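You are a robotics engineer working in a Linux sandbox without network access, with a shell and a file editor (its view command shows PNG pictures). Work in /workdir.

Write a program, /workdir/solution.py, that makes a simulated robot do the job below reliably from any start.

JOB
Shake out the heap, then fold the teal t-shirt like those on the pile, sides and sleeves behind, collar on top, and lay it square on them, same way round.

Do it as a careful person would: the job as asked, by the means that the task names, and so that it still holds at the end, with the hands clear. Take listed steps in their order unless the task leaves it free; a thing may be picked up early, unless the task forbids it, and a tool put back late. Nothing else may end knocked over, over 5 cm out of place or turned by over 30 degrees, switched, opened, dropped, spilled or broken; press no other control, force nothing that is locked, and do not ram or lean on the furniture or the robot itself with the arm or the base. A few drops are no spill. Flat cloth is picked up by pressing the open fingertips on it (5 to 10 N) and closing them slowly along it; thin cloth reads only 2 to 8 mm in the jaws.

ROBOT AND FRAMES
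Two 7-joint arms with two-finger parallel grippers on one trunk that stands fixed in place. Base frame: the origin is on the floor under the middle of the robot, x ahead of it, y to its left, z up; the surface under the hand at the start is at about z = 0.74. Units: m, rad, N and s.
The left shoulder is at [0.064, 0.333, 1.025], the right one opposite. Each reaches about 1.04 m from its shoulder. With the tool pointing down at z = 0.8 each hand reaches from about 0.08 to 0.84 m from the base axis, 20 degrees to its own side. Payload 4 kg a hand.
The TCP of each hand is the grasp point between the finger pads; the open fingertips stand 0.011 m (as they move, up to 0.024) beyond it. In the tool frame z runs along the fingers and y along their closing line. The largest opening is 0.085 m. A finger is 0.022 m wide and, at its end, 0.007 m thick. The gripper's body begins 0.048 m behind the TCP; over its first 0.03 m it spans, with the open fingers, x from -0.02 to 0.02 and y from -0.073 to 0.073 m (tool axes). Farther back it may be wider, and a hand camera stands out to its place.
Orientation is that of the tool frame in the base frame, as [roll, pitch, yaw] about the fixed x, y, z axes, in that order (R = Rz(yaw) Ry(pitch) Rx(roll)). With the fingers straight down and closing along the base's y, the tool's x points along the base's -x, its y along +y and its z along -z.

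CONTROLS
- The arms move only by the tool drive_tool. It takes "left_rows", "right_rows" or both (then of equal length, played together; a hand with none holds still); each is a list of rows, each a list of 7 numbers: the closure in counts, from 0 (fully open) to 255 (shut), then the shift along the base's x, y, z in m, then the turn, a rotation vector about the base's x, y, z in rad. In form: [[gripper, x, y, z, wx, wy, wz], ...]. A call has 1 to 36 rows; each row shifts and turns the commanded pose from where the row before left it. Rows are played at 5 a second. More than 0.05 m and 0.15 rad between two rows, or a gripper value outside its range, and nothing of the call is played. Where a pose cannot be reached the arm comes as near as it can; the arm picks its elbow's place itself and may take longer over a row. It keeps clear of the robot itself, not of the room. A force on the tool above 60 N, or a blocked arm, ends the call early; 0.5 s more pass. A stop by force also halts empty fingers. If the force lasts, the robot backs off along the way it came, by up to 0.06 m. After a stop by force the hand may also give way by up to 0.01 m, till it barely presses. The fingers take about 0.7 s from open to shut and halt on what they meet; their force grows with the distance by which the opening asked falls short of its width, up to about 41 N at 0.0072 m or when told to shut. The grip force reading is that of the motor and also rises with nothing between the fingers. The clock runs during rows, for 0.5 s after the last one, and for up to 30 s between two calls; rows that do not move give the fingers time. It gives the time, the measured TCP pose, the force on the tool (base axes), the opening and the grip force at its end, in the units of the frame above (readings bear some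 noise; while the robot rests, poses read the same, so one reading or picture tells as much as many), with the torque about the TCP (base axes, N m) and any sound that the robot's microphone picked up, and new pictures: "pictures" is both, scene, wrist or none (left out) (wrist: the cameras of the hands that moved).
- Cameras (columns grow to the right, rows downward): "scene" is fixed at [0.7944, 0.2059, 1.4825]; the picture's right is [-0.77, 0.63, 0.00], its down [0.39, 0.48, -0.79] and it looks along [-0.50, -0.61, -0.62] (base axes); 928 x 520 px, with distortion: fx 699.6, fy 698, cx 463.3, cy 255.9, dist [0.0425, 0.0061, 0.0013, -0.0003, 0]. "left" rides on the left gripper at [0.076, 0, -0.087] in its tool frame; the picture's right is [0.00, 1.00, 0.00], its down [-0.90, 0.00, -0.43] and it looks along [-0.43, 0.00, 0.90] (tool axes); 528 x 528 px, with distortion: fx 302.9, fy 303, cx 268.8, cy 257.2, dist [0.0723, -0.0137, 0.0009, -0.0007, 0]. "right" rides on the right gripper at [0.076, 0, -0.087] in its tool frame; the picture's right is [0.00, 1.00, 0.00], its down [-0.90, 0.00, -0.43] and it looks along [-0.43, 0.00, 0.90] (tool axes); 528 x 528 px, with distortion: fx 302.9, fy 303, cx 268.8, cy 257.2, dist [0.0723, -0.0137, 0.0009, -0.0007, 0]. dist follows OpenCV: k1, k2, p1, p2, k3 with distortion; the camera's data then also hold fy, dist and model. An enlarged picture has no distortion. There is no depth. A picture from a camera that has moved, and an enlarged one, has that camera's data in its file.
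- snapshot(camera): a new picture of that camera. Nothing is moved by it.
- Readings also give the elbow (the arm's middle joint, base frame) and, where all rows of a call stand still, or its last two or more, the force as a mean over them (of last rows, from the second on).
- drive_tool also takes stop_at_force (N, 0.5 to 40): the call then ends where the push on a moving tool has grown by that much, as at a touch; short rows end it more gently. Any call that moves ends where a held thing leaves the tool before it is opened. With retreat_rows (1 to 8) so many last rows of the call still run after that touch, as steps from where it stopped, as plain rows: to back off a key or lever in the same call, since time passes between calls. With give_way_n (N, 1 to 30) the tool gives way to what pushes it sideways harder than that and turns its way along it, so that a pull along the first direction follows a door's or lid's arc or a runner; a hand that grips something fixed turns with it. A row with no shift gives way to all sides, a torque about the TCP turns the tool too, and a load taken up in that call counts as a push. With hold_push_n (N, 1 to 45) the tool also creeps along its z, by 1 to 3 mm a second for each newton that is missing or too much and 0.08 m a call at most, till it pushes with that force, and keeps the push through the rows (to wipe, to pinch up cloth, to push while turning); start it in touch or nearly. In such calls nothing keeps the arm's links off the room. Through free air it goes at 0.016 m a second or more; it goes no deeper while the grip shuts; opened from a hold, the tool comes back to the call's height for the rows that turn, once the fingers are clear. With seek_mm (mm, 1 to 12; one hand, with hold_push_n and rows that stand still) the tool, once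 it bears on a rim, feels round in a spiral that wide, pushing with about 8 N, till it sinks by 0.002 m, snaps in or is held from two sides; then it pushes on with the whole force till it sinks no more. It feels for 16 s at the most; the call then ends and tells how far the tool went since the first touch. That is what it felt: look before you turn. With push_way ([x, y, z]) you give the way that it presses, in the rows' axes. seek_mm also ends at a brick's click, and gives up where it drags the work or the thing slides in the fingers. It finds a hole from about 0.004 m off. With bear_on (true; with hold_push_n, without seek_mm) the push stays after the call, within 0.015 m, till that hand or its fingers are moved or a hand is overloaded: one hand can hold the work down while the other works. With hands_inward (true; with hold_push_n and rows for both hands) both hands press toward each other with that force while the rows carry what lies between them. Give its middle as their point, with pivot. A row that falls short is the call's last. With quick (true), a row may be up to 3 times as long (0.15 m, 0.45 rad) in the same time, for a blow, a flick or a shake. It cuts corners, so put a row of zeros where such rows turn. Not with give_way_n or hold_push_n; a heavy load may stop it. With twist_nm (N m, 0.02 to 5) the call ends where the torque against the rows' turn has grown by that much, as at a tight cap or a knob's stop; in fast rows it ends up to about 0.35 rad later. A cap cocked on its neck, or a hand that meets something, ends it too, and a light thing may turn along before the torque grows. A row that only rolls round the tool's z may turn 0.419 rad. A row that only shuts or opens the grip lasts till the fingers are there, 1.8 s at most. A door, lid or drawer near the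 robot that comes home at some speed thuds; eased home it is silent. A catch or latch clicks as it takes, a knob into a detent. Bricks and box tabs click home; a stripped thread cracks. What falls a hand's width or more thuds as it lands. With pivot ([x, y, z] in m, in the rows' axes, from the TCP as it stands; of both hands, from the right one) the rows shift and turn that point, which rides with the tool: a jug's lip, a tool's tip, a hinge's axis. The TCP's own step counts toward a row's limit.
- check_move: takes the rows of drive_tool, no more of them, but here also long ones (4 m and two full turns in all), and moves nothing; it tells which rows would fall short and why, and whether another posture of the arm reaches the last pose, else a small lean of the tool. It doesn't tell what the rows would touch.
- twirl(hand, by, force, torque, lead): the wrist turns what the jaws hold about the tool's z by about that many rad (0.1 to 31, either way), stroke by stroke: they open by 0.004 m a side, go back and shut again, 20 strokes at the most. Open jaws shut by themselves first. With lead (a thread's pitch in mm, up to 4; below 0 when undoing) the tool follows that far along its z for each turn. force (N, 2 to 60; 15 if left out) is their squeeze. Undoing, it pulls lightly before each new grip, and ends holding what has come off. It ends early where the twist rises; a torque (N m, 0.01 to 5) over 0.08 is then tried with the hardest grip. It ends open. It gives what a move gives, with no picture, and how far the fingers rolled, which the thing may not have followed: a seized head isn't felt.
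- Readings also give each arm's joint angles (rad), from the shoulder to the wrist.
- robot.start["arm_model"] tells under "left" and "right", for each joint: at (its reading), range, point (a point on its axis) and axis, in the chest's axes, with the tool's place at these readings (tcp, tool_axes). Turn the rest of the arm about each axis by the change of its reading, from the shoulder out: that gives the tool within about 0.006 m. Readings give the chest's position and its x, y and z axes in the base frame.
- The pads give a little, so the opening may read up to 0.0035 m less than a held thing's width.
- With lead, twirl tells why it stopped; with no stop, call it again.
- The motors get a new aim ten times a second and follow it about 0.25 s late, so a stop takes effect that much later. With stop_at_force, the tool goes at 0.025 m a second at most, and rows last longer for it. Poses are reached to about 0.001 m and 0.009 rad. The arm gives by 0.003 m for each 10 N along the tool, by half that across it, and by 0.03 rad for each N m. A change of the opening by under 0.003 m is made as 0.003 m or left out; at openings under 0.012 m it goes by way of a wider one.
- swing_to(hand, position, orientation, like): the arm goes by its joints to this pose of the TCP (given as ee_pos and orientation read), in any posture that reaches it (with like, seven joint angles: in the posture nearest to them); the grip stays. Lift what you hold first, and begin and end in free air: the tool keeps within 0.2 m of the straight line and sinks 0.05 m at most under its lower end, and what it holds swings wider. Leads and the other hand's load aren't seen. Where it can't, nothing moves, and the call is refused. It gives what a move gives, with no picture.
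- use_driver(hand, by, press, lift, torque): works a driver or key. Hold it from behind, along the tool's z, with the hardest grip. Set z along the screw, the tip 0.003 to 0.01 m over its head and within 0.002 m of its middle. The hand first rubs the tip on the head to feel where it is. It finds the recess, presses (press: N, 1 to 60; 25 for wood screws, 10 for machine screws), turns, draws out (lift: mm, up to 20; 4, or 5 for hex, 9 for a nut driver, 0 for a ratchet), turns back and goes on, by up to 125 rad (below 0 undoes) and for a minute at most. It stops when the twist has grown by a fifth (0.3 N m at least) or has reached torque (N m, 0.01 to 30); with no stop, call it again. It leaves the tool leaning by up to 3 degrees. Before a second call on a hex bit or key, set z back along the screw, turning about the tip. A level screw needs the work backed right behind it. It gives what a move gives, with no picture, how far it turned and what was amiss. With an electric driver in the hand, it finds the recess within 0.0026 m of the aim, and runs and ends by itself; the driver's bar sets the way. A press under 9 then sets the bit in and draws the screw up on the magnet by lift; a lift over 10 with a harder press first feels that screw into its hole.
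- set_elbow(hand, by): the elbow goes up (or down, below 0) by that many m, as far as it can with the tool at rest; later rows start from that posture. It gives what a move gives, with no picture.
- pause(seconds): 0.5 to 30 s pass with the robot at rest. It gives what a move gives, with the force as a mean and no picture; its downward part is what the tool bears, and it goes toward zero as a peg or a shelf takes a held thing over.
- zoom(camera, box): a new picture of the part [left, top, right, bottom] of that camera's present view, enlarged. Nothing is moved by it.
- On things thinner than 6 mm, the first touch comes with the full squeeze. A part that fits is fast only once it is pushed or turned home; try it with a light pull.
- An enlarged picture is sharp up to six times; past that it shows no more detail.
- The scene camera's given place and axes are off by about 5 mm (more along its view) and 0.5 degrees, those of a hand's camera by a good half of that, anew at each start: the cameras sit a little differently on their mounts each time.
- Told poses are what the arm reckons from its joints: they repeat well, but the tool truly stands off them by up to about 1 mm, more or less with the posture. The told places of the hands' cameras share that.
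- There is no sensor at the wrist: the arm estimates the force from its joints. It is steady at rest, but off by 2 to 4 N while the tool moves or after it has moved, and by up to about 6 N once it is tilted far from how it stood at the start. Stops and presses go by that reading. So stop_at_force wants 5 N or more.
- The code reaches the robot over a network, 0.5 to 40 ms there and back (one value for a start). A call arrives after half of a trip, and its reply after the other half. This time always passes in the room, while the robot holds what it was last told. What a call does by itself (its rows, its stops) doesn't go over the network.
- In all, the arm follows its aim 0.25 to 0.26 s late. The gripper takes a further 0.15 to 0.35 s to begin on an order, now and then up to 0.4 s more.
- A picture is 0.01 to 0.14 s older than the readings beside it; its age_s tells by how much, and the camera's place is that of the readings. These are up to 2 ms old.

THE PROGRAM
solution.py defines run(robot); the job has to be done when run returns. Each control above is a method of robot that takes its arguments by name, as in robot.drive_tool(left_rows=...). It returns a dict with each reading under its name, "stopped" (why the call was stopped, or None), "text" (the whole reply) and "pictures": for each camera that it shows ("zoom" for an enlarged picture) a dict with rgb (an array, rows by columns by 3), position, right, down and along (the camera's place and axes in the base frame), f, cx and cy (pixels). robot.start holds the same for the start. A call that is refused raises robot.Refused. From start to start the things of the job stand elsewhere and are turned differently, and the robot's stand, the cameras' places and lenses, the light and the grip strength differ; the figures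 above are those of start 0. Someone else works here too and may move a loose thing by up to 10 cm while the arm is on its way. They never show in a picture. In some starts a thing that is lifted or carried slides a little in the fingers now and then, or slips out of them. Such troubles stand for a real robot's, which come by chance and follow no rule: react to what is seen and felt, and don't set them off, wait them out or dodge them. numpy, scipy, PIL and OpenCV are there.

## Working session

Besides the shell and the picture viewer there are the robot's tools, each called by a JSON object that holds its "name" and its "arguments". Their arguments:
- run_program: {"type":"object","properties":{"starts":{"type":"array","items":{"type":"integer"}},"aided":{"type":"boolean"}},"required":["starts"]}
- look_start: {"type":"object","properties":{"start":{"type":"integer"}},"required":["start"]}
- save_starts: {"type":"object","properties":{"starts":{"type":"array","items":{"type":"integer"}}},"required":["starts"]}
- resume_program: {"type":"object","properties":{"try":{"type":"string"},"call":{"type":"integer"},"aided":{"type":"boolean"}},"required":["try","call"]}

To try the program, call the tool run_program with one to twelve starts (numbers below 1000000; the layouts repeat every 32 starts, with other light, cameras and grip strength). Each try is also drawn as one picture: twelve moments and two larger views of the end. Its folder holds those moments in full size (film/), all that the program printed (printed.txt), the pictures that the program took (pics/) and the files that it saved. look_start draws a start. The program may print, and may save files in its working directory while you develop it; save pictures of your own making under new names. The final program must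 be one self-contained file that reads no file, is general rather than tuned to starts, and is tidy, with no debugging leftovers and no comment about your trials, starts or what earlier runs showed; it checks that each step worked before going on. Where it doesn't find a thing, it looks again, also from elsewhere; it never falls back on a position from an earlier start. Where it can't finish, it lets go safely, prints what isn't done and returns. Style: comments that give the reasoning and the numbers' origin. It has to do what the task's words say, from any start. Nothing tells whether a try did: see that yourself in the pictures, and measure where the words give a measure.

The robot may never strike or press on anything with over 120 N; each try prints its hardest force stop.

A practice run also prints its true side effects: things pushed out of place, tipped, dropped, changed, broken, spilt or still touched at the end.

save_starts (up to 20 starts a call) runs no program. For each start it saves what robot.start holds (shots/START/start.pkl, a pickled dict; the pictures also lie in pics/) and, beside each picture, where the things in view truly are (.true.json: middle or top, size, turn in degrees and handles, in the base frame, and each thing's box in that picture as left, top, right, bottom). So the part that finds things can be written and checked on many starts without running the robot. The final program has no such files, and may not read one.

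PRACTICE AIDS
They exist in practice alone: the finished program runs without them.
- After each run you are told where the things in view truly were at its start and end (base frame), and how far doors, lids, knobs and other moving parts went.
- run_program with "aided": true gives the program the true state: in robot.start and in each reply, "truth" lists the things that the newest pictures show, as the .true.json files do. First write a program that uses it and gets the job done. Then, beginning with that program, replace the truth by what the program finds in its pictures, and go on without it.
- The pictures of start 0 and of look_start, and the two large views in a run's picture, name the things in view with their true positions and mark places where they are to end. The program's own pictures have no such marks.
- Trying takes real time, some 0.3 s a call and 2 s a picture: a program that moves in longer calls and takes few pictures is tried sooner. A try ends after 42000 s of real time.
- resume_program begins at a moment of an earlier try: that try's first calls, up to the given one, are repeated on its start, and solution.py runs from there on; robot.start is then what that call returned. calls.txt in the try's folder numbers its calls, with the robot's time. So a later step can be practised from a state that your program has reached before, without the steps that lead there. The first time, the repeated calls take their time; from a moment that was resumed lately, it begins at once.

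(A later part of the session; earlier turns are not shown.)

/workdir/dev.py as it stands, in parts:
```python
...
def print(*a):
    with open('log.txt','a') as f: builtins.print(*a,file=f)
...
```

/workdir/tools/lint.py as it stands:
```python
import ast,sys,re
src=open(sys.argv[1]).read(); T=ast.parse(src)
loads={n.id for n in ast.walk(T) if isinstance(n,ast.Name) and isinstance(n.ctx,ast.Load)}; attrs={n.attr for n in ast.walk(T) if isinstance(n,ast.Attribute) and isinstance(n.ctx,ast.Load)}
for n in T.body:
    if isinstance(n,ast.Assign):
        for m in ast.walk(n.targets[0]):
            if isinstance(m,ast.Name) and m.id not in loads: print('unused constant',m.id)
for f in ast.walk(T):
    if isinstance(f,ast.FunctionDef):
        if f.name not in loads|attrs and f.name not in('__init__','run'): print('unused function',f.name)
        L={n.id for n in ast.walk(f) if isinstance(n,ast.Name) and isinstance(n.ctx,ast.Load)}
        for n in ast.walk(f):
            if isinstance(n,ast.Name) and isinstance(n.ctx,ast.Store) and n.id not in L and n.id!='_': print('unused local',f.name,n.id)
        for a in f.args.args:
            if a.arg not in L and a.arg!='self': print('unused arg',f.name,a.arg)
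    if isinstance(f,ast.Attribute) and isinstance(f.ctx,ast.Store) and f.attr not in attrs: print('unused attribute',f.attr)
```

```bash
cd /workdir; sed -n 560,1064p /tmp/cand.py
```

```text
        self.pile = None        # pose of the print on the pile's top shirt
        self.wall = None        # y of the wall
        self.right = None       # y where the working strip ends on the wall's side
        self.near = None        # x where it ends on the robot's side
        self.hang = DIAGONAL    # how far the shirt is expected to hang from the hand that holds it
        self.setbacks = 0       # in a row
        self.on_pile = False

    def time_used(self):
        return (time.monotonic() - self.began) / TIME_ALLOWED

    # -- looking

    def lookouts(self):
        """Both cameras about 0.65 above the table, one over the pile and one over the strip beside it."""
        left, right = (0.5, 0.2), (0.53, -0.25)
        if self.right is not None:
            left, right = (max(self.pile[0] + 0.05, 0.42), self.pile[1]), (0.53, self.right + 0.26)
        return {'left': spot(left, 1.25, 0, 15), 'right': spot(right, 1.28, 0, 17)}

    def look(self):
        arms = self.arms
        arms.open(HANDS)
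        # Outward first: rising close to the shoulder would throw the elbow round.
        arms.move({hand: [spot(lookout, min(arms.at[hand][2] + 0.15, lookout[2]), 0, 5)]
                   for hand, lookout in self.lookouts().items()}, 0.45)
        for hand, lookout in self.lookouts().items():
            arms.swing(hand, lookout)
        self.take_photos()

    def take_photos(self):
        self.photos = [self.arms.photo(hand) for hand in HANDS]

    def survey(self):
        """Find the pile and the wall, which bound the strip of table that is free to work on."""
        arms = self.arms
        arms.unpark(self.lookouts())
        for xy in (None, (0.42, 0.05), (0.42, 0.35), (0.62, 0.2)):
            if xy:
                arms.move({'left': [spot(xy, 1.2, 0, 15)]}, 0.4)
            self.take_photos()
            self.pile = find_pile(self.photos, None)
            if self.pile is not None:
                break
        else:
            raise LookupError('the pile of folded shirts was not found')
        wall = find_wall(self.photos[1], self.pile)
        # If it isn't seen, allow no more room than the shirt needs.
        self.wall = self.pile[1] - 0.66 if wall is None else wall
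        # Farther from the pile than 0.70 the left arm could not help.
        self.right = max(self.wall, self.pile[1] - 0.70)
        # The pile stands at the table's edge, and the hands come no nearer than 0.26.
        self.near = max(0.26, self.pile[0] - 0.17)

    def pile_area(self, margin):
        """The pile with its board and the shirt below, which stand out by up to 0.015."""
        return area_of(placed(self.pile, band(-0.12, 0.27, 0.153)), margin)

    def by_pile(self, xy, margin):
        return sample(self.pile_area(margin), [xy])[0] > 0.5

    def shirt_view(self, photos, height=TABLE + 0.004):
        """The map without the pile, which has the shirt's colour, and with the shirt as its only cloth."""
        view = TopView(photos, height).hide(self.pile_area(0.015))
        # Seen at a slant, the pile's top also hides or mimics cloth beside it.
        corners = np.c_[placed(self.pile, band(-0.12, 0.26, 0.15)), np.full(4, PILE_TOP)]
        for photo in photos:
            stretch = (photo.eye[2] - height) / (photo.eye[2] - PILE_TOP)
            view.hide(area_of((photo.eye + (corners - photo.eye) * stretch)[:, :2], 0.005))
        parts = blobs(view.cloth, 0.004)
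        if not parts:
            raise Setback('the shirt is not in view')
        return view.hide(view.cloth & ~parts[0])

    def find_shirt(self):
        """The map of the shirt, or None if it lies on the pile."""
        for shift in (None, (0.17, 0.1), (-0.08, 0.15)):
            if shift:
                self.arms.move({hand: [lookout + spot(shift, 0, 0)] for hand, lookout in self.lookouts().items()}, 0.4)
                self.photos += [self.arms.photo(hand) for hand in HANDS]
            try:
                return self.shirt_view(self.photos)
            except Setback:
                pass
        if not self.flaw():
            raise LookupError('the shirt is nowhere on the table')

    def pinchable(self, view, margin):
        """The points of cloth, that far from its edge, where the open fingers have room and table under them."""
        room = ~self.pile_area(0.025) & (GRID[..., 1] > self.wall + 0.085) & (GRID[..., 0] > self.near)
        points = GRID[view.cloth & room & (view.clearance() > margin)]
        if not len(points):
            raise Setback('no part of the shirt can be pinched')
        return points

    def nearest(self, view, xy, margin):
        points = self.pinchable(view, margin)
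        return points[np.linalg.norm(points - xy, axis=1).argmin()]

    def tip_hold(self, view, direction, inset):
        """The point that far inside the tip of cloth that reaches farthest in a direction."""
        points = GRID[cv2.morphologyEx(view.cloth.astype(np.uint8), cv2.MORPH_OPEN, disc(CELL)) > 0]
        if not len(points):
            raise Setback('no tip of the shirt is in view')
        tip = points[np.argmax(points @ direction)]
        # Half-way round a small arc about the tip lies the middle of the cloth behind it.
        arc = points[abs(np.linalg.norm(points - tip, axis=1) - 0.02) < CELL]
        return self.nearest(view, tip + inset * heading(bearing(arc.mean(0) - tip if len(arc) else -direction)), 0)

    # -- taking hold

    def pinch(self, targets, opening):
        """Near the pile a finger might come down on its edge."""
        near_pile = any(self.by_pile(point[:2], 0.05) for point in targets.values())
        self.arms.pinch(targets, opening, PILE_TOP - TABLE if near_pile else 0)

    def take_tip(self, hand, direction, watch):
        """Look from watch and pinch the tip that reaches farthest in a direction; after a miss, a little deeper."""
        arms = self.arms
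        for misses in range(3):
            arms.open([hand])
            if np.linalg.norm(arms.at[hand] - watch) > 0.01:
                arms.move({hand: [watch]}, 0.4)
            xy = self.tip_hold(self.shirt_view([arms.photo(hand)], TABLE + 0.006), direction, TIP_INSET + 0.01 * misses)
            if OTHER[hand] in arms.holding and np.linalg.norm(xy - arms.at[OTHER[hand]][:2]) < 0.19:
                raise Setback('the tip lies too close to the hand that holds the shirt')
            try:
                return self.pinch({hand: arms.facing(hand, xy, TABLE)}, TIP_OPENING + 0.008 * misses)
            except Setback:
                if misses == 2:
                    raise

    def waiting(self):
        """Where each hand is out of the other's way."""
        return {'left': [spot((0.5, self.pile[1] + 0.08), 1.15, -30, 15)],
                'right': [spot((0.68, self.right + 0.11), 1.15, 0, 15)]}

    def grasp(self):
        """The right hand takes the shirt from the table, however it lies."""
        arms = self.arms

        def thickest(view):
            # The open hand is 0.073 wide on either side.
            depth = view.clearance() * view.cloth * np.where(GRID[..., 1] < self.wall + 0.11, 1e-3, 1)
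            return np.maximum(GRID[depth > 0.9 * depth.max()].mean(0), [0.3, self.wall + 0.11])

        view = self.shirt_view(self.photos, TABLE + 0.06)
        if view.cloth.sum() * CELL ** 2 < 0.06:
            # Look again from close by, since the heap may have been moved meanwhile.
            arms.move({**self.waiting(), 'right': [arms.facing('right', thickest(view), 1.02, 20)]}, 0.4)
            xy = thickest(self.shirt_view([arms.photo('right')], TABLE + 0.06))
            # So small a heap stands about 0.14 high: shut the fingers in its top layers.
            arms.move({'right': [arms.facing('right', xy, TABLE + height) for height in (0.18, 0.08)]}, 0.3)
            try:
                self.hang = FROM_INSIDE
                return arms.shut(['right'])
            except Setback:
                self.look()
        # A shirt that lies loose is taken by a tip, so that one corner hangs lowest.  From its own left sleeve
        # the shaking out ends face up; once spread, that is the far sleeve if the print shows, else the near one.
        # After a miss another tip is tried.
        view = self.shirt_view(self.photos)
        turn = 50 * (self.setbacks % 4)
        way = heading(-turn if view.shows_print() else turn - 160)
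        points, middle = self.pinchable(view, 0.01), GRID[view.cloth].mean(0)
        reach = np.linalg.norm(points - arms.shoulder['right'][:2], axis=1)
        xy = points[np.argmax(points @ way - 3 * np.maximum(reach - 0.9, 0))]
        watch = arms.facing('right', np.maximum(xy - [0.05, 0], [0.42, self.wall + 0.12]), 1.05, 15)
        arms.move({**self.waiting(), 'right': [watch]}, 0.4)
        self.hang = DIAGONAL
        self.take_tip('right', heading(bearing(xy - middle)), watch)

    def take_back(self, xy, hang):
        """The right hand takes hold of a shirt that is folded amiss, on the table or on the pile."""
        arms = self.arms
        arms.move({'left': [spot((0.5, self.pile[1] + 0.25), 1.2, -10, 15)],
                   'right': [arms.facing('right', xy - [0.1, 0.15], 1.05)]}, 0.4)
        self.hang = hang
        # A shirt on the pile stands up to 0.06 high.
        z = PILE_TOP - 0.01 if self.by_pile(xy, 0) else TABLE
        arms.pinch({'right': arms.facing('right', xy, z)}, TIP_OPENING, 0.07)
        self.on_pile = False

    def take_collar(self, pose):
        """No other layer lies under the collar, and from its left side the shaking out ends face up.
        After a miss the hand goes farther in."""
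        self.take_back(placed(pose, (0.215 - 0.025 * self.setbacks, 0.06)), FROM_COLLAR)

    def take_off_pile(self):
        poses = TopView(self.photos[:1], PILE_TOP + 0.015).prints(self.pile[2])
        if poses:
            self.take_collar(poses[0])
        else:
            self.take_back(placed(self.pile, (0.07, 0)), FROM_INSIDE)

    # -- shaking out

    def trail(self, holder):
        """Shake the shirt and trail it onto the table; the other hand takes the tip that hung lowest.
        Tells whether the two hands now hold the ends of a diagonal."""
        arms, taker = self.arms, OTHER[holder]
        # Each arm draws away from the robot and off to its own side, which leaves the tip free.
        x, y, angle = {'left': (0.47, 0.34, 27), 'right': (0.53, 0.47, -44)}[holder]
        start, way = np.array([x, self.right + y]), heading(angle)
        arms.open([taker])
        arms.move({taker: self.waiting()[taker],
                   holder: [arms.facing(holder, (arms.at[holder][:2] + start) / 2, 1.15, 20)]}, 0.4)
        arms.move({holder: [arms.facing(holder, start, TABLE + max(self.hang, 0.66) + 0.08)]}, 0.4)
        arms.shake([holder])
        # The tip must touch down moving, and in a single call: in a pause the cloth above would settle on it.
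        # Friction then holds the trailing cloth in a catenary, so the hand goes sideways farther than down.
        arms.move({holder: [arms.facing(holder, start + distance * way, TABLE + max(self.hang - drop, 0.1))
                            for distance, drop in ((0.025, -0.03), (0.48, 0.25))]}, 0.45, most_rows=10)
        # If the shirt was too short to reach the table, the next trail has to go lower.
        whole, self.hang = self.hang == DIAGONAL, self.hang - 0.15
        self.take_tip(taker, -way, arms.facing(taker, start + 0.09 * way, 1.05, 20))
        self.hang = DIAGONAL
        # A diagonal touches down early enough to lie 0.42 behind the hand; 0.09 less of cloth makes 0.265.
        behind = np.linalg.norm(self.span()[:2])
        if whole and behind > 0.265 and holder in arms.holding:
            return True
        arms.open([holder])
        return False

    def span(self):
        return self.arms.at['left'][:3] - self.arms.at['right'][:3]

    def carry(self, span, line):
        """Move the held line, which is span long; each entry gives the right hand's xy, the bearing
        of the left hand from it, and the height.  Both hands turn with the line."""
        arms, paths = self.arms, {hand: [] for hand in HANDS}
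        for xy, angle, height in line:
            for hand, distance in zip(HANDS, (span, 0)):
                at = xy + distance * heading(angle)
                # The wad under the fingertips is up to 0.02 thick and must not drag the pile along.
                z = max(TABLE + height, PILE_TOP + 0.035 if self.by_pile(at, 0.04) else 0)
                paths[hand].append(spot(at, z, arms.at[hand][3] + wrapped(angle - bearing(self.span()))))
        arms.move(paths)

    def lay(self, span, depth, y, end, stretch=0.0):
        """Lift the shirt by both hands, span apart, so that it hangs by depth, shake it, wider by stretch,
        and draw it flat onto the table.  The right hand goes along y and ends at x = end."""
        arms = self.arms
        # Cloth doesn't slide, so the draw must be as long as the hang and the bend where it lands,
        # as far as the left arm reaches and the table's depth of 0.8 allows.
        shoulder = arms.shoulder['left']
        reach = shoulder[0] + np.sqrt(1.03 ** 2 - (y + span - shoulder[1]) ** 2 - (TABLE + depth - shoulder[2]) ** 2)
        far = min(end + depth + 0.04, reach, self.near + 0.7)
        paths = {}
        for hand, offset in zip(HANDS, (span + stretch, 0)):
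            top = spot((min(far, 0.82), y + offset), TABLE + depth + 0.1, -10)
            paths[hand] = [arms.at[hand] * 0.7 + top * 0.3 + 0.05 * UP, top]
        arms.move(paths, 0.35)
        arms.shake(HANDS)
        self.carry(span, [((far, y), 90, depth + 0.01)])
        self.carry(span, [((far + share * (end - far), y), 90, height)
                          for share, height in ((0.3, 0.76 * depth), (0.73, 0.33 * depth), (1, 0.05))])

    def free_sleeve(self, view):
        """The direction in which the free sleeve of the doubled shirt reaches farthest, if the left hand has
        the hem corner below it.  The collar then points 45 degrees to the right, or 70 if the right hand had
        the shoulder instead of the sleeve."""
        for direction in (25, 45, 0):
            tip = self.tip_hold(view, heading(direction), 0)
            pose, agreement = view.fit(SHIRT, [(*(tip - placed((0, 0, angle), SLEEVE_TIP)), angle)
                                               for angle in range(-76, -29, 2)])
            stayed = np.linalg.norm(placed(pose, SLEEVE_TIP) - tip) < 0.05 and -78 < pose[2] < -28
            # Hung on the true sleeve, the outline shares 0.93 or more with the cloth; hung on another tip, less.
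            inside = area_of(placed(pose, SHIRT)) & view.known
            if stayed and agreement > 0.45 and (inside & view.cloth).sum() > 0.92 * (inside | view.cloth).sum():
                return direction

    def take_sleeve(self):
        """The shirt lies doubled on its diagonal.  The right hand takes the free sleeve.  Tells whether
        the left hand holds the hem corner below it, and the shirt will land face up from these two."""
        arms = self.arms
        end = arms.at['right'][0]
        arms.release(['right'])
        arms.open(['right'])
        watch = spot((end + 0.24, self.right + 0.36), 1.15, 0, 20)
        arms.move({'right': [spot((0.5, self.right + 0.2), 1.0, 0), watch]}, 0.4)
        # Only the part with the collar and the free sleeve shows its true outline.
        view = self.shirt_view([arms.photo('right')]).hide(GRID[..., 0] < end + 0.15)
        direction = self.free_sleeve(view)
        # Lifting the sleeve turns this part over, so it has to show its back now.
        if direction is None or view.shows_print():
            arms.release(['left'])
            arms.move({'left': self.waiting()['left']}, 0.4)
        # If the right hand had the collar or a hem corner instead, a sleeve lies ahead on its right.
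        self.take_tip('right', heading(-35 if direction is None else direction), watch)
        return 'left' in arms.holding

    def shake_out(self):
        """Pass the shirt on to the other hand.  Once the hands have its diagonal, spread it."""
        if self.trail('right' if 'right' in self.arms.holding else 'left'):
            # The trailed cloth has 0.08 or more of slack.  Doubled on the diagonal it hangs by 0.46.
            span = min(np.linalg.norm(self.span()) + 0.05, 0.65)
            self.lay(span, 0.47, self.right + 0.105, max(self.near + 0.02, self.pile[0] - 0.11))
            if self.take_sleeve():
                # From its side the shirt hangs by 0.67.  Shaken with that edge taut, it lets its folds fall out.
                self.lay(SIDE_SPAN, 0.67, self.right + 0.14, self.near + 0.015, 0.03)
                self.arms.release(HANDS)

    # -- folding

    def spread_pose(self, view):
        """The shirt's pose, if it lies face up with the cross fold flat from seam to seam.  Shallow creases
        and a tucked collar fall out as it is lifted; a deep ridge takes up over 0.03 of the width."""
        for pose in view.prints(SPREAD_TURN):
            middle = placed(pose, (CROSS_FOLD, 0))
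            seams = np.array([view.extent(middle, pose[2] + turn) for turn in (90, -90)])
            body = view.covered(placed(pose, band(CROSS_FOLD - 0.1, 0.1, 0.2)))
            creased = view.creased(placed(pose, band(CROSS_FOLD - 0.05, 0.05, 0.2)))
            sleeve = view.covered(placed(pose, np.array([*SLEEVE, SHOULDER]) * [1, -1]))
            wide = abs(seams.sum() - 2 * SEAM) < 0.032 and abs(seams - SEAM).max() < 0.035
            if wide and body > 0.95 and creased < 0.06 and sleeve > 0.3 and abs(pose[2] - SPREAD_TURN) < 22:
                return pose

    def halved_pose(self, view):
        """The shirt's pose, if it lies beside the pile with its hem behind."""
        for pose in view.prints(HALVED_TURN):
            if (abs(pose[2] - HALVED_TURN) < 22 and not self.by_pile(pose[:2], 0)
                    and view.extent(placed(pose, (0, -SIDE_FOLD)), pose[2] + 180) < 0.19):
                return pose

    def squared_up(self, view, pose):
        """The halved shirt's pose with its axis through the collar, if it lies well enough to go on."""
        collar = view.collar(pose)
        if collar is None:
            return None
        pose = pose + [0, 0, bearing(collar)]
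        fold = -view.extent(placed(pose, (0, -SIDE_FOLD)), pose[2] + 180)
        seam = view.extent(placed(pose, (FOLD_EDGE + 0.04, 0)), pose[2] - 90)
        creased = view.creased(placed(pose, [(-0.09, 0), (0.15, 0), (0.15, -0.17), (-0.09, -0.17)]))
        # The hands laid the cross fold square to HALVED_TURN; 8 degrees off that is 0.02 at its ends.
        square = abs(pose[2] - HALVED_TURN) < 8 and (abs(collar - (0.234, 0)) < (0.018, 0.035)).all()
        # The hem half shows by about 0.02 beside the seam.
        if square and abs(fold - FOLD_EDGE) < 0.03 and abs(seam - SEAM - 0.02) < 0.04 and creased < 0.04:
            return pose

    def fold_across(self, view, pose):
        """Lift the shirt by both side seams on the cross fold and draw it down with the collar half on top."""
        arms = self.arms
        middle = placed(pose, (CROSS_FOLD, 0))
        targets = {}
        for hand, angle in zip(HANDS, (pose[2] + 90, pose[2] - 90)):
            xy = middle + (view.extent(middle, angle) - 0.025) * heading(angle)
            # The fingers close across the fold, unless the hand has to tilt: then they must close level.
            near = np.linalg.norm(xy - arms.shoulder[hand][:2]) < 0.68
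            targets[hand] = spot(xy, TABLE, pose[2] + 90) if near else arms.facing(hand, xy, TABLE)
        # The turn that follows would carry the right elbow to the wall, so it starts 0.9 rad inward.
        arms.swing('right', spot(targets['right'][:2] + [0.05, -0.05], 1.0, targets['right'][3]), 0.9)
        self.pinch(targets, SEAM_OPENING)
        # The collar ends turned to the right, which brings the right side fold within both hands' reach.
        angle, length = HALVED_TURN + 90, COLLAR - FOLD_EDGE
        span = np.linalg.norm(self.span())
        end = np.array([max(self.near + 0.03, 0.31), self.right + 0.265])
        start = np.array([0.74, self.right + 0.105])
        pivot = start + span * heading(angle)
        turning = [(pivot - span * heading(a), a, length + 0.06) for a in (25, 48, angle)]
        self.carry(span, [(arms.at['right'][:2] + [0.03, 0], bearing(self.span()), 0.2)] + turning)
        self.carry(span, [(start, angle, length)])
        # Once the hem touches, the hands go sideways farther than down, to draw it out flat underneath.
        self.carry(span, [(start + share * (end - start), angle, height)
                          for share, height in ((0.22, 0.26), (0.6, 0.17), (0.95, 0.045), (1, 0.02))])
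        arms.release(HANDS)

    def fold_onto_pile(self, view, pose):
        """Lift the halved shirt by its right side fold and lower it onto the pile in a zigzag."""
        arms = self.arms
        fold = -view.extent(placed(pose, (0, -SIDE_FOLD)), pose[2] + 180)
        # The right hand is as near the shoulder as it can be with the hem still under it; the hem
        # would hang askew otherwise.
        holds = {'left': fold + 0.025, 'right': min(2 * fold - HEM - 0.02, 0.16)}
        # High up the right hand has to tilt, and the left tilts with it by about 12 to keep its camera clear.
        # It leans that much as it pinches, since turning the held corner inward would flute the hanging cloth.
        self.pinch({hand: spot(placed(pose, (x, -SIDE_FOLD)), TABLE + 0.003, pose[2], pitch=12 * (hand == 'left'))
                    for hand, x in holds.items()}, FOLD_OPENING)
        holds['left'] -= 0.003      # keeps the held line taut

        def follow(frames):
            arms.move({hand: [spot(placed(frame, (x, y)), z, frame[2], min(60 * (z - PILE_TOP), 14) * (hand == 'left'))
                              for frame, y, z in frames] for hand, x in holds.items()})

        # Half of the gathered cloth stands above the fingertips; the rest of the width hangs below them.
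        pleat = FOLD_OPENING / 2
        hang = SIDE_FOLD + SLEEVE_TIP[1] - pleat
        top = PILE_TOP + 0.006
        # A length that differs from the pile's is shared between both ends.  The rest makes up for the
        # zigzag, which leaves the top layer 0.006 back, 0.005 to the left and turned by a degree.
        pile = np.append(placed(self.pile, ((FOLD_EDGE - fold) / 2 + 0.006, -0.005)), self.pile[2] - 1)
        between = (pose + pile) / 2 + [0.05, 0, 0]
        landing = 2 * SIDE_FOLD - SLEEVE_TIP[1] + 0.01
        # Peel it off the table in an arc, until it hangs free.
        follow([(pose, -SIDE_FOLD + 0.02, TABLE + 0.15), (pose + [0.05, 0, 0], -0.02, TABLE + 0.33),
                (between, landing, top + hang + 0.04), (pile, landing, top + hang + 0.04)])
        arms.call('pause', seconds=0.5)
        # The far side lands first and is laid out past the left fold; coming back rolls that fold into place.
        follow([(pile, landing, top + hang - 0.02), (pile, 0.06, top + hang - 0.11),
                (pile, SIDE_FOLD + OVERLAY, top + 0.235)])
        follow([(pile, 0.07, top + 0.18), (pile, -SIDE_FOLD + pleat + 0.03, top + 0.06),
                (pile, -SIDE_FOLD + pleat, top + 0.02)])
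        self.on_pile = True
        arms.release(HANDS)

    def flaw(self):
        """What is amiss with the top of the pile, if anything."""
        view = TopView(self.photos[:1], PILE_TOP + 0.015)
        poses = view.prints(self.pile[2])
        if not poses:
            return 'its print does not show whole'
        askew = np.linalg.norm(placed(poses[0], FOLDED) - placed(self.pile, FOLDED), axis=1).max()
        creased = view.creased(placed(self.pile, band(-0.09, 0.16, 0.115)))
        # How far the cloth reaches past each of the pile's four edges, as those show from above.
        lengthwise, across = np.linspace((-0.13, 0), (0.26, 0), 80), np.linspace((0, -0.16), (0, 0.16), 65)
        edges = [(lengthwise, 90, 0.138), (lengthwise, -90, 0.138), (across, 180, 0.109), (across, 0, COLLAR)]
        past = [np.array([view.extent(start, self.pile[2] + turn) for start in placed(self.pile, starts)]) - edge
                for starts, turn, edge in edges]
        # The print's place is true to 0.005; its angle only to 2 degrees, which is 0.01 at the corners.
        if np.hypot(*(poses[0] - self.pile)[:2]) > 0.022 or askew > 0.04 or max(map(np.median, past)) > 0.022:
            return 'it does not lie square on the others'
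        # Each half of an edge is taken by itself, so that a slight slant doesn't count.  White lettering
        # on the fold reads as a notch in up to half of it, so the edge is taken from the outer third.
        halves = [half for side in past for half in np.array_split(side, 2)]
        if any(half.max() > np.clip(np.percentile(half, 67), 0, 0.018) + 0.016 for half in halves):
            return 'a part of it sticks out'
        # Smooth cloth has dark lines on 0.001 of this band at most; a crease 0.03 long makes 0.003.
        if creased > 0.003:
            return 'it is not smooth'

    # -- the whole

    def work_on_table(self, view):
        """Take the step that the shirt is ready for."""
        # The right camera sees all of a halved shirt; a seam between two pictures would skew its angle.
        single = TopView(self.photos[1:2], TABLE + 0.006)
        if (halved := self.halved_pose(single)) is not None:
            if (pose := self.squared_up(single, halved)) is not None:
                self.fold_onto_pile(single, pose)
            else:
                self.take_collar(halved)
        elif (pose := self.spread_pose(view)) is not None:
            self.fold_across(view, pose)
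        else:
            self.grasp()

    def step(self):
        """Look at the shirt and do what its state calls for.  Tells whether the work is at an end."""
        self.look()
        if not self.on_pile:
            self.pile = find_pile(self.photos, self.pile)
            view = self.find_shirt()
            if view is None:
                self.take_off_pile()
            else:
                self.work_on_table(view)
            return False
        flaw = self.flaw()
        # Beginning again takes a fifth of the time allowed, or a third with setbacks.
        if flaw and self.time_used() < 0.6:
            print('folding it again, since', flaw)
            self.take_off_pile()
            return False
        print(f'not done: the shirt is on the pile, but {flaw}' if flaw else 'done')
        return True

    def put_down(self):
        """Lay down what is still held, along the middle of the strip, and lift the hand clear."""
        arms = self.arms
        if not arms.holding:
            return
        hand = max(arms.holding)
        arms.open([OTHER[hand]])
        try:
            arms.move({OTHER[hand]: self.waiting()[OTHER[hand]]}, 0.4)
            arms.move({hand: [arms.facing(hand, (x, self.right + 0.33), TABLE + height)
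                              for x, height in ((0.75, 0.55), (0.45, 0.08))]})
            arms.release([hand])
        except Setback:
            arms.open([hand])
            arms.still([hand])

    def run(self):
        self.survey()
        while self.setbacks < 9 and self.time_used() < 0.88:
            try:
                if self.arms.holding:
                    self.shake_out()
                elif self.step():
                    return
                self.setbacks = 0
            except Setback as setback:
                print('setback:', setback)
                self.setbacks += 1
                if self.setbacks % 3 == 0:
                    self.put_down()
        print('not done: the shirt could not be folded onto the pile')
        self.put_down()


def run(robot):
    try:
        Job(robot).run()
    except (LookupError, Setback) as reason:
        print('not done:', reason)
```

```bash
cd /workdir/sim; timeout 570 python tryit.py steps=6 c=.024 mu=.9 mus=.7 init=up 23 26 2>&1 | tail -40
```

```text
== 23 W-0.49 pile [0.43 0.27 0.05] t=85 box [-0.164 -0.152 -0.   ] [0.183 0.15  0.033]
spread at [  0.543  -0.153 -77.316]: seams [0.226 0.226] body 1.00 creased 0.000 sleeve 1.00
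  fold_across calls 9-23 t=38 cpu=45 
collar [0.237 0.001] 0.84
halved at [ 4.6300e-01  1.0000e-03 -1.9868e+01]: fold -0.090 seam 0.233 creased 0.000
  fold_onto_pile calls 29-52 t=77 cpu=155 
on the pile at [-0.001  0.005] -0.3: askew 0.006 creased 0.000 0.072 past [(12, 18), (1, 5), (-6, -3), (-23, -7)]
done
```

```bash
cd /workdir; pkill -f tryit.py; grep -v '# DEV' fold.py > solution.py; cp fold.py v/fold_021.py; cp solution.py v/solution_021.py; python tools/lint.py solution.py; awk 'length>120' solution.py | wc -l; python -c "import solution; print('ok')"; ls runs; grep -n "UP\b" solution.py | head -20
```

```text
0
ok
004_start0
005_start0
006_start27
006_start28
006_start29
006_start30
007_start11
007_start19
007_start20
007_start24
007_start27
007_start28
007_start29
007_start3
007_start30
007_start31
007_start4
007_start7
008_start11
008_start19
008_start20
008_start24
008_start27
008_start28
008_start29
008_start3
008_start30
008_start31
008_start7
009_start0
009_start1
009_start10
009_start12
009_start16
009_start19
009_start2
009_start23
009_start29
009_start31
009_start5
009_start9
010_start0
010_start1
010_start10
010_start19
010_start5
010_start9
011_start0
011_start1
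011_start10
011_start16
011_start19
011_start2
011_start23
011_start27
011_start29
011_start31
011_start5
011_start9
012_start1
012_start10
012_start11
012_start12
012_start16
012_start18
012_start19
012_start2
012_start20
012_start29
012_start30
012_start31
013_start0
013_start1
013_start10
013_start11
013_start16
013_start18
013_start19
013_start2
013_start20
013_start27
013_start29
013_start31
014_start64
014_start65
014_start66
014_start69
014_start74
014_start75
014_start80
014_start82
014_start88
014_start91
014_start92
014_start94
015_start0
015_start1
015_start10
015_start11
015_start2
015_start3
015_start4
015_start5
015_start6
015_start7
015_start8
015_start9
016_start103
016_start105
016_start106
016_start107
016_start116
016_start120
016_start123
016_start127
016_start96
016_start97
016_start98
016_start99
017_start132
017_start133
017_start134
017_start136
017_start140
017_start141
017_start142
017_start143
017_start145
017_start147
017_start149
017_start150
018_start160
018_start162
018_start167
018_start170
018_start176
018_start178
018_start183
018_start185
018_start186
018_start188
018_start189
018_start190
019_start160
020_start0
020_start1
020_start14
020_start21
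020_start22
020_start8
343:UP = spot((0, 0), 1, 0)
491:            paths[hand] = [point + (gap + height) * UP for height in (0.08, 0.04, 0.012, 0)]
495:            self.drive({hand: self.rows(hand, [path[-1] - depth * UP for depth in depths])
517:        self.move({hand: [self.at[hand] + 0.1 * UP] for hand in hands})
520:        self.move({hand: [self.at[hand] - 0.1 * UP, self.at[hand]] * 2 + [self.at[hand]] * 2 for hand in hands}, 0.55)
811:            paths[hand] = [arms.at[hand] * 0.7 + top * 0.3 + 0.05 * UP, top]
```

{"name": "run_program", "arguments": {"starts": [192,195,197,200,203,206,208,210,213,216,219,223], "aided": false}}

```text
start 192: the program ran to its end; ended at 420 s after 248 calls; force stops 0; side effects: none; picture: runs/021_start192/film.png
truly, at the start (base frame, m): teal t-shirt middle [0.63, -0.384, 0.786], its own corners (two of the hem, then the upper outer ends) [[0.527, -0.354, 0.742], [0.56, -0.368, 0.741], [0.538, -0.436, 0.77], [0.537, -0.422, 0.744]], the middle of its top edge [0.69, -0.399, 0.819], 13% lying open; folded teal t-shirt middle [0.44, 0.113, 0.775], turned -101.0 degrees; folded teal t-shirt middle [0.454, 0.104, 0.755], turned -103.0 degrees; stock board middle [0.448, 0.107, 0.743], turned -102.0 degrees
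truly, at the end (base frame, m): teal t-shirt middle [0.432, 0.111, 0.799], its own corners (two of the hem, then the upper outer ends) [[0.555, 0.111, 0.787], [0.581, 0.038, 0.787], [0.5, 0.16, 0.806], [0.478, 0.062, 0.786]], the middle of its top edge [0.602, 0.077, 0.787], 27% lying open
folding it again, since it is not smooth
done

start 195: the simulator could not run this start; take another

start 197: the program ran to its end; ended at 493 s after 290 calls; force stops 0; side effects: none; picture: runs/021_start197/film.png
truly, at the start (base frame, m): teal t-shirt middle [0.639, -0.448, 0.786], its own corners (two of the hem, then the upper outer ends) [[0.542, -0.402, 0.742], [0.573, -0.421, 0.741], [0.54, -0.484, 0.77], [0.541, -0.47, 0.744]], the middle of its top edge [0.696, -0.473, 0.819], 13% lying open; folded teal t-shirt middle [0.473, 0.203, 0.775], turned -89.0 degrees; folded teal t-shirt middle [0.491, 0.196, 0.755], turned -92.0 degrees; stock board middle [0.481, 0.198, 0.743], turned -90.0 degrees
truly, at the end (base frame, m): teal t-shirt middle [0.46, 0.202, 0.797], its own corners (two of the hem, then the upper outer ends) [[0.587, 0.247, 0.787], [0.607, 0.137, 0.79], [0.521, 0.261, 0.8], [0.515, 0.183, 0.786]], the middle of its top edge [0.64, 0.192, 0.787], 29% lying open
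done

start 200: the program ran to its end; ended at 193 s after 111 calls; force stops 0; side effects: none; picture: runs/021_start200/film.png
truly, at the start (base frame, m): teal t-shirt middle [0.596, -0.413, 0.786], its own corners (two of the hem, then the upper outer ends) [[0.506, -0.356, 0.742], [0.534, -0.379, 0.741], [0.494, -0.437, 0.77], [0.497, -0.423, 0.744]], the middle of its top edge [0.651, -0.444, 0.818], 13% lying open; folded teal t-shirt middle [0.415, 0.089, 0.775], turned -86.0 degrees; folded teal t-shirt middle [0.431, 0.086, 0.755], turned -89.0 degrees; stock board middle [0.423, 0.085, 0.743], turned -87.0 degrees
truly, at the end (base frame, m): teal t-shirt middle [0.389, 0.086, 0.798], its own corners (two of the hem, then the upper outer ends) [[0.511, 0.118, 0.787], [0.542, 0.07, 0.795], [0.454, 0.151, 0.807], [0.43, 0.047, 0.786]], the middle of its top edge [0.566, 0.1, 0.787], 26% lying open
done

start 203: the program ran to its end; ended at 188 s after 110 calls; force stops 0; side effects: none; picture: runs/021_start203/film.png
truly, at the start (base frame, m): teal t-shirt middle [0.636, -0.307, 0.786], its own corners (two of the hem, then the upper outer ends) [[0.529, -0.297, 0.742], [0.565, -0.305, 0.741], [0.556, -0.375, 0.77], [0.552, -0.361, 0.744]], the middle of its top edge [0.698, -0.31, 0.819], 12% lying open; folded teal t-shirt middle [0.423, 0.196, 0.775], turned -84.0 degrees; folded teal t-shirt middle [0.44, 0.197, 0.755], turned -86.0 degrees
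truly, at the end (base frame, m): teal t-shirt middle [0.406, 0.199, 0.798], its own corners (two of the hem, then the upper outer ends) [[0.528, 0.236, 0.787], [0.565, 0.182, 0.786], [0.466, 0.265, 0.8], [0.454, 0.155, 0.786]], the middle of its top edge [0.589, 0.215, 0.787], 29% lying open
done

start 206: the program ran to its end; ended at 578 s after 337 calls; force stops 0; side effects: none; picture: runs/021_start206/film.png
truly, at the start (base frame, m): teal t-shirt middle [0.612, -0.432, 0.786], its own corners (two of the hem, then the upper outer ends) [[0.505, -0.423, 0.742], [0.541, -0.43, 0.741], [0.532, -0.501, 0.77], [0.528, -0.487, 0.744]], the middle of its top edge [0.674, -0.435, 0.818], 13% lying open; folded teal t-shirt middle [0.435, 0.095, 0.775], turned -97.0 degrees; folded teal t-shirt middle [0.45, 0.082, 0.755], turned -100.0 degrees; stock board middle [0.442, 0.09, 0.743], turned -98.0 degrees
truly, at the end (base frame, m): teal t-shirt middle [0.417, 0.102, 0.798], its own corners (two of the hem, then the upper outer ends) [[0.537, 0.11, 0.787], [0.57, 0.03, 0.788], [0.479, 0.157, 0.807], [0.478, 0.065, 0.786]], the middle of its top edge [0.59, 0.074, 0.787], 27% lying open
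folding it again, since it is not smooth
done

start 208: the program ran to its end; ended at 566 s after 342 calls; force stops 0; side effects: none; picture: runs/021_start208/film.png
truly, at the start (base frame, m): teal t-shirt middle [0.654, -0.273, 0.786], its own corners (two of the hem, then the upper outer ends) [[0.565, -0.213, 0.742], [0.593, -0.237, 0.741], [0.551, -0.294, 0.77], [0.554, -0.28, 0.744]], the middle of its top edge [0.707, -0.305, 0.818], 12% lying open; folded teal t-shirt middle [0.495, 0.184, 0.775], turned -97.0 degrees; folded teal t-shirt middle [0.51, 0.171, 0.755], turned -99.0 degrees; stock board middle [0.502, 0.179, 0.743], turned -98.0 degrees
truly, at the end (base frame, m): teal t-shirt middle [0.467, 0.193, 0.801], its own corners (two of the hem, then the upper outer ends) [[0.426, 0.125, 0.787], [0.582, 0.062, 0.794], [0.551, 0.239, 0.79], [0.543, 0.151, 0.786]], the middle of its top edge [0.662, 0.144, 0.787], 29% lying open
setback: no cloth in the left hand
setback: stopped in row 3 (right hand): the arm was blocked (upper arm on something outside); the commanded pose is now the measured one
done

start 210: the program ran to its end; ended at 567 s after 330 calls; force stops 0; side effects: none; picture: runs/021_start210/film.png
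truly, at the start (base frame, m): teal t-shirt middle [0.541, -0.359, 0.786], its own corners (two of the hem, then the upper outer ends) [[0.45, -0.301, 0.742], [0.479, -0.324, 0.741], [0.439, -0.383, 0.77], [0.441, -0.369, 0.744]], the middle of its top edge [0.595, -0.39, 0.818], 13% lying open; folded teal t-shirt middle [0.434, 0.135, 0.775], turned -77.0 degrees; folded teal t-shirt middle [0.45, 0.136, 0.755], turned -80.0 degrees; stock board middle [0.443, 0.133, 0.743], turned -78.0 degrees
truly, at the end (base frame, m): teal t-shirt middle [0.419, 0.133, 0.799], its own corners (two of the hem, then the upper outer ends) [[0.535, 0.18, 0.787], [0.581, 0.136, 0.787], [0.466, 0.205, 0.806], [0.483, 0.105, 0.786]], the middle of its top edge [0.588, 0.18, 0.787], 26% lying open
folding it again, since a part of it sticks out
done

start 213: the program ran to its end; ended at 199 s after 113 calls; force stops 0; side effects: none; picture: runs/021_start213/film.png
truly, at the start (base frame, m): teal t-shirt middle [0.533, -0.393, 0.786], its own corners (two of the hem, then the upper outer ends) [[0.441, -0.339, 0.742], [0.47, -0.361, 0.741], [0.432, -0.421, 0.77], [0.434, -0.407, 0.744]], the middle of its top edge [0.589, -0.422, 0.818], 12% lying open; folded teal t-shirt middle [0.421, 0.126, 0.775], turned -92.0 degrees; folded teal t-shirt middle [0.438, 0.115, 0.755], turned -95.0 degrees; stock board middle [0.429, 0.122, 0.743], turned -93.0 degrees
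truly, at the end (base frame, m): teal t-shirt middle [0.404, 0.13, 0.799], its own corners (two of the hem, then the upper outer ends) [[0.51, 0.153, 0.787], [0.536, 0.077, 0.795], [0.493, 0.177, 0.797], [0.447, 0.101, 0.786]], the middle of its top edge [0.585, 0.129, 0.787], 28% lying open
done

start 216: the program ran to its end; ended at 287 s after 175 calls; force stops 0; side effects: none; picture: runs/021_start216/film.png
truly, at the start (base frame, m): teal t-shirt middle [0.582, -0.292, 0.786], its own corners (two of the hem, then the upper outer ends) [[0.487, -0.242, 0.742], [0.517, -0.262, 0.741], [0.482, -0.324, 0.77], [0.484, -0.31, 0.744]], the middle of its top edge [0.638, -0.318, 0.819], 12% lying open; folded teal t-shirt middle [0.491, 0.279, 0.775], turned -108.0 degrees; folded teal t-shirt middle [0.502, 0.277, 0.755], turned -110.0 degrees
truly, at the end (base frame, m): teal t-shirt middle [0.484, 0.284, 0.799], its own corners (two of the hem, then the upper outer ends) [[0.629, 0.268, 0.787], [0.551, 0.203, 0.791], [0.547, 0.324, 0.804], [0.532, 0.242, 0.786]], the middle of its top edge [0.658, 0.221, 0.787], 28% lying open
done

start 219: the program ran to its end; ended at 188 s after 109 calls; force stops 0; side effects: none; picture: runs/021_start219/film.png
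truly, at the start (base frame, m): teal t-shirt middle [0.626, -0.295, 0.786], its own corners (two of the hem, then the upper outer ends) [[0.518, -0.289, 0.742], [0.555, -0.295, 0.741], [0.548, -0.366, 0.77], [0.544, -0.352, 0.744]], the middle of its top edge [0.688, -0.296, 0.818], 13% lying open
truly, at the end (base frame, m): teal t-shirt middle [0.393, 0.273, 0.798], its own corners (two of the hem, then the upper outer ends) [[0.515, 0.274, 0.789], [0.529, 0.216, 0.787], [0.448, 0.331, 0.805], [0.457, 0.235, 0.786]], the middle of its top edge [0.572, 0.272, 0.787], 27% lying open
done

start 223: the simulator could not run this start; take another
```

```bash
cd /workdir; ls runs/021_start195 runs/021_start223 2>&1 | head -30; tail -4 runs/021_start195/calls.txt runs/021_start223/calls.txt 2>&1 | cut -c1-250; cat runs/021_start195/printed.txt runs/021_start223/printed.txt; cd tools; python fin18.py 021 192 197 200 203 206 208; cp ../v/a.png ../v/g1.png;  python fin18.py 021 210 213 216 219; cp ../v/a.png ../v/g2.png
```

```text
runs/021_start195:
pics
printed.txt
solution.py

runs/021_start223:
pics
printed.txt
solution.py
tail: option used in invalid context -- 4
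folding it again, since it is not smooth
setback: no cloth in the right hand
setback: no cloth in the right hand
192 [  0.44    0.113 -11.   ] [  0.441   0.111 -10.358]
197 [0.473 0.203 1.   ] [0.474 0.201 0.942]
200 [0.415 0.089 4.   ] [0.414 0.09  4.354]
203 [0.423 0.196 6.   ] [0.424 0.199 6.464]
206 [ 0.435  0.095 -7.   ] [ 0.435  0.099 -6.511]
208 [ 0.495  0.184 -7.   ] [ 0.495  0.184 -7.251]
210 [ 0.434  0.135 13.   ] [ 0.431  0.14  13.581]
213 [ 0.421  0.127 -2.   ] [ 0.422  0.13  -1.531]
216 [  0.491   0.279 -18.   ] [  0.49    0.281 -16.995]
219 [0.407 0.275 1.   ] [0.403 0.277 0.996]
```

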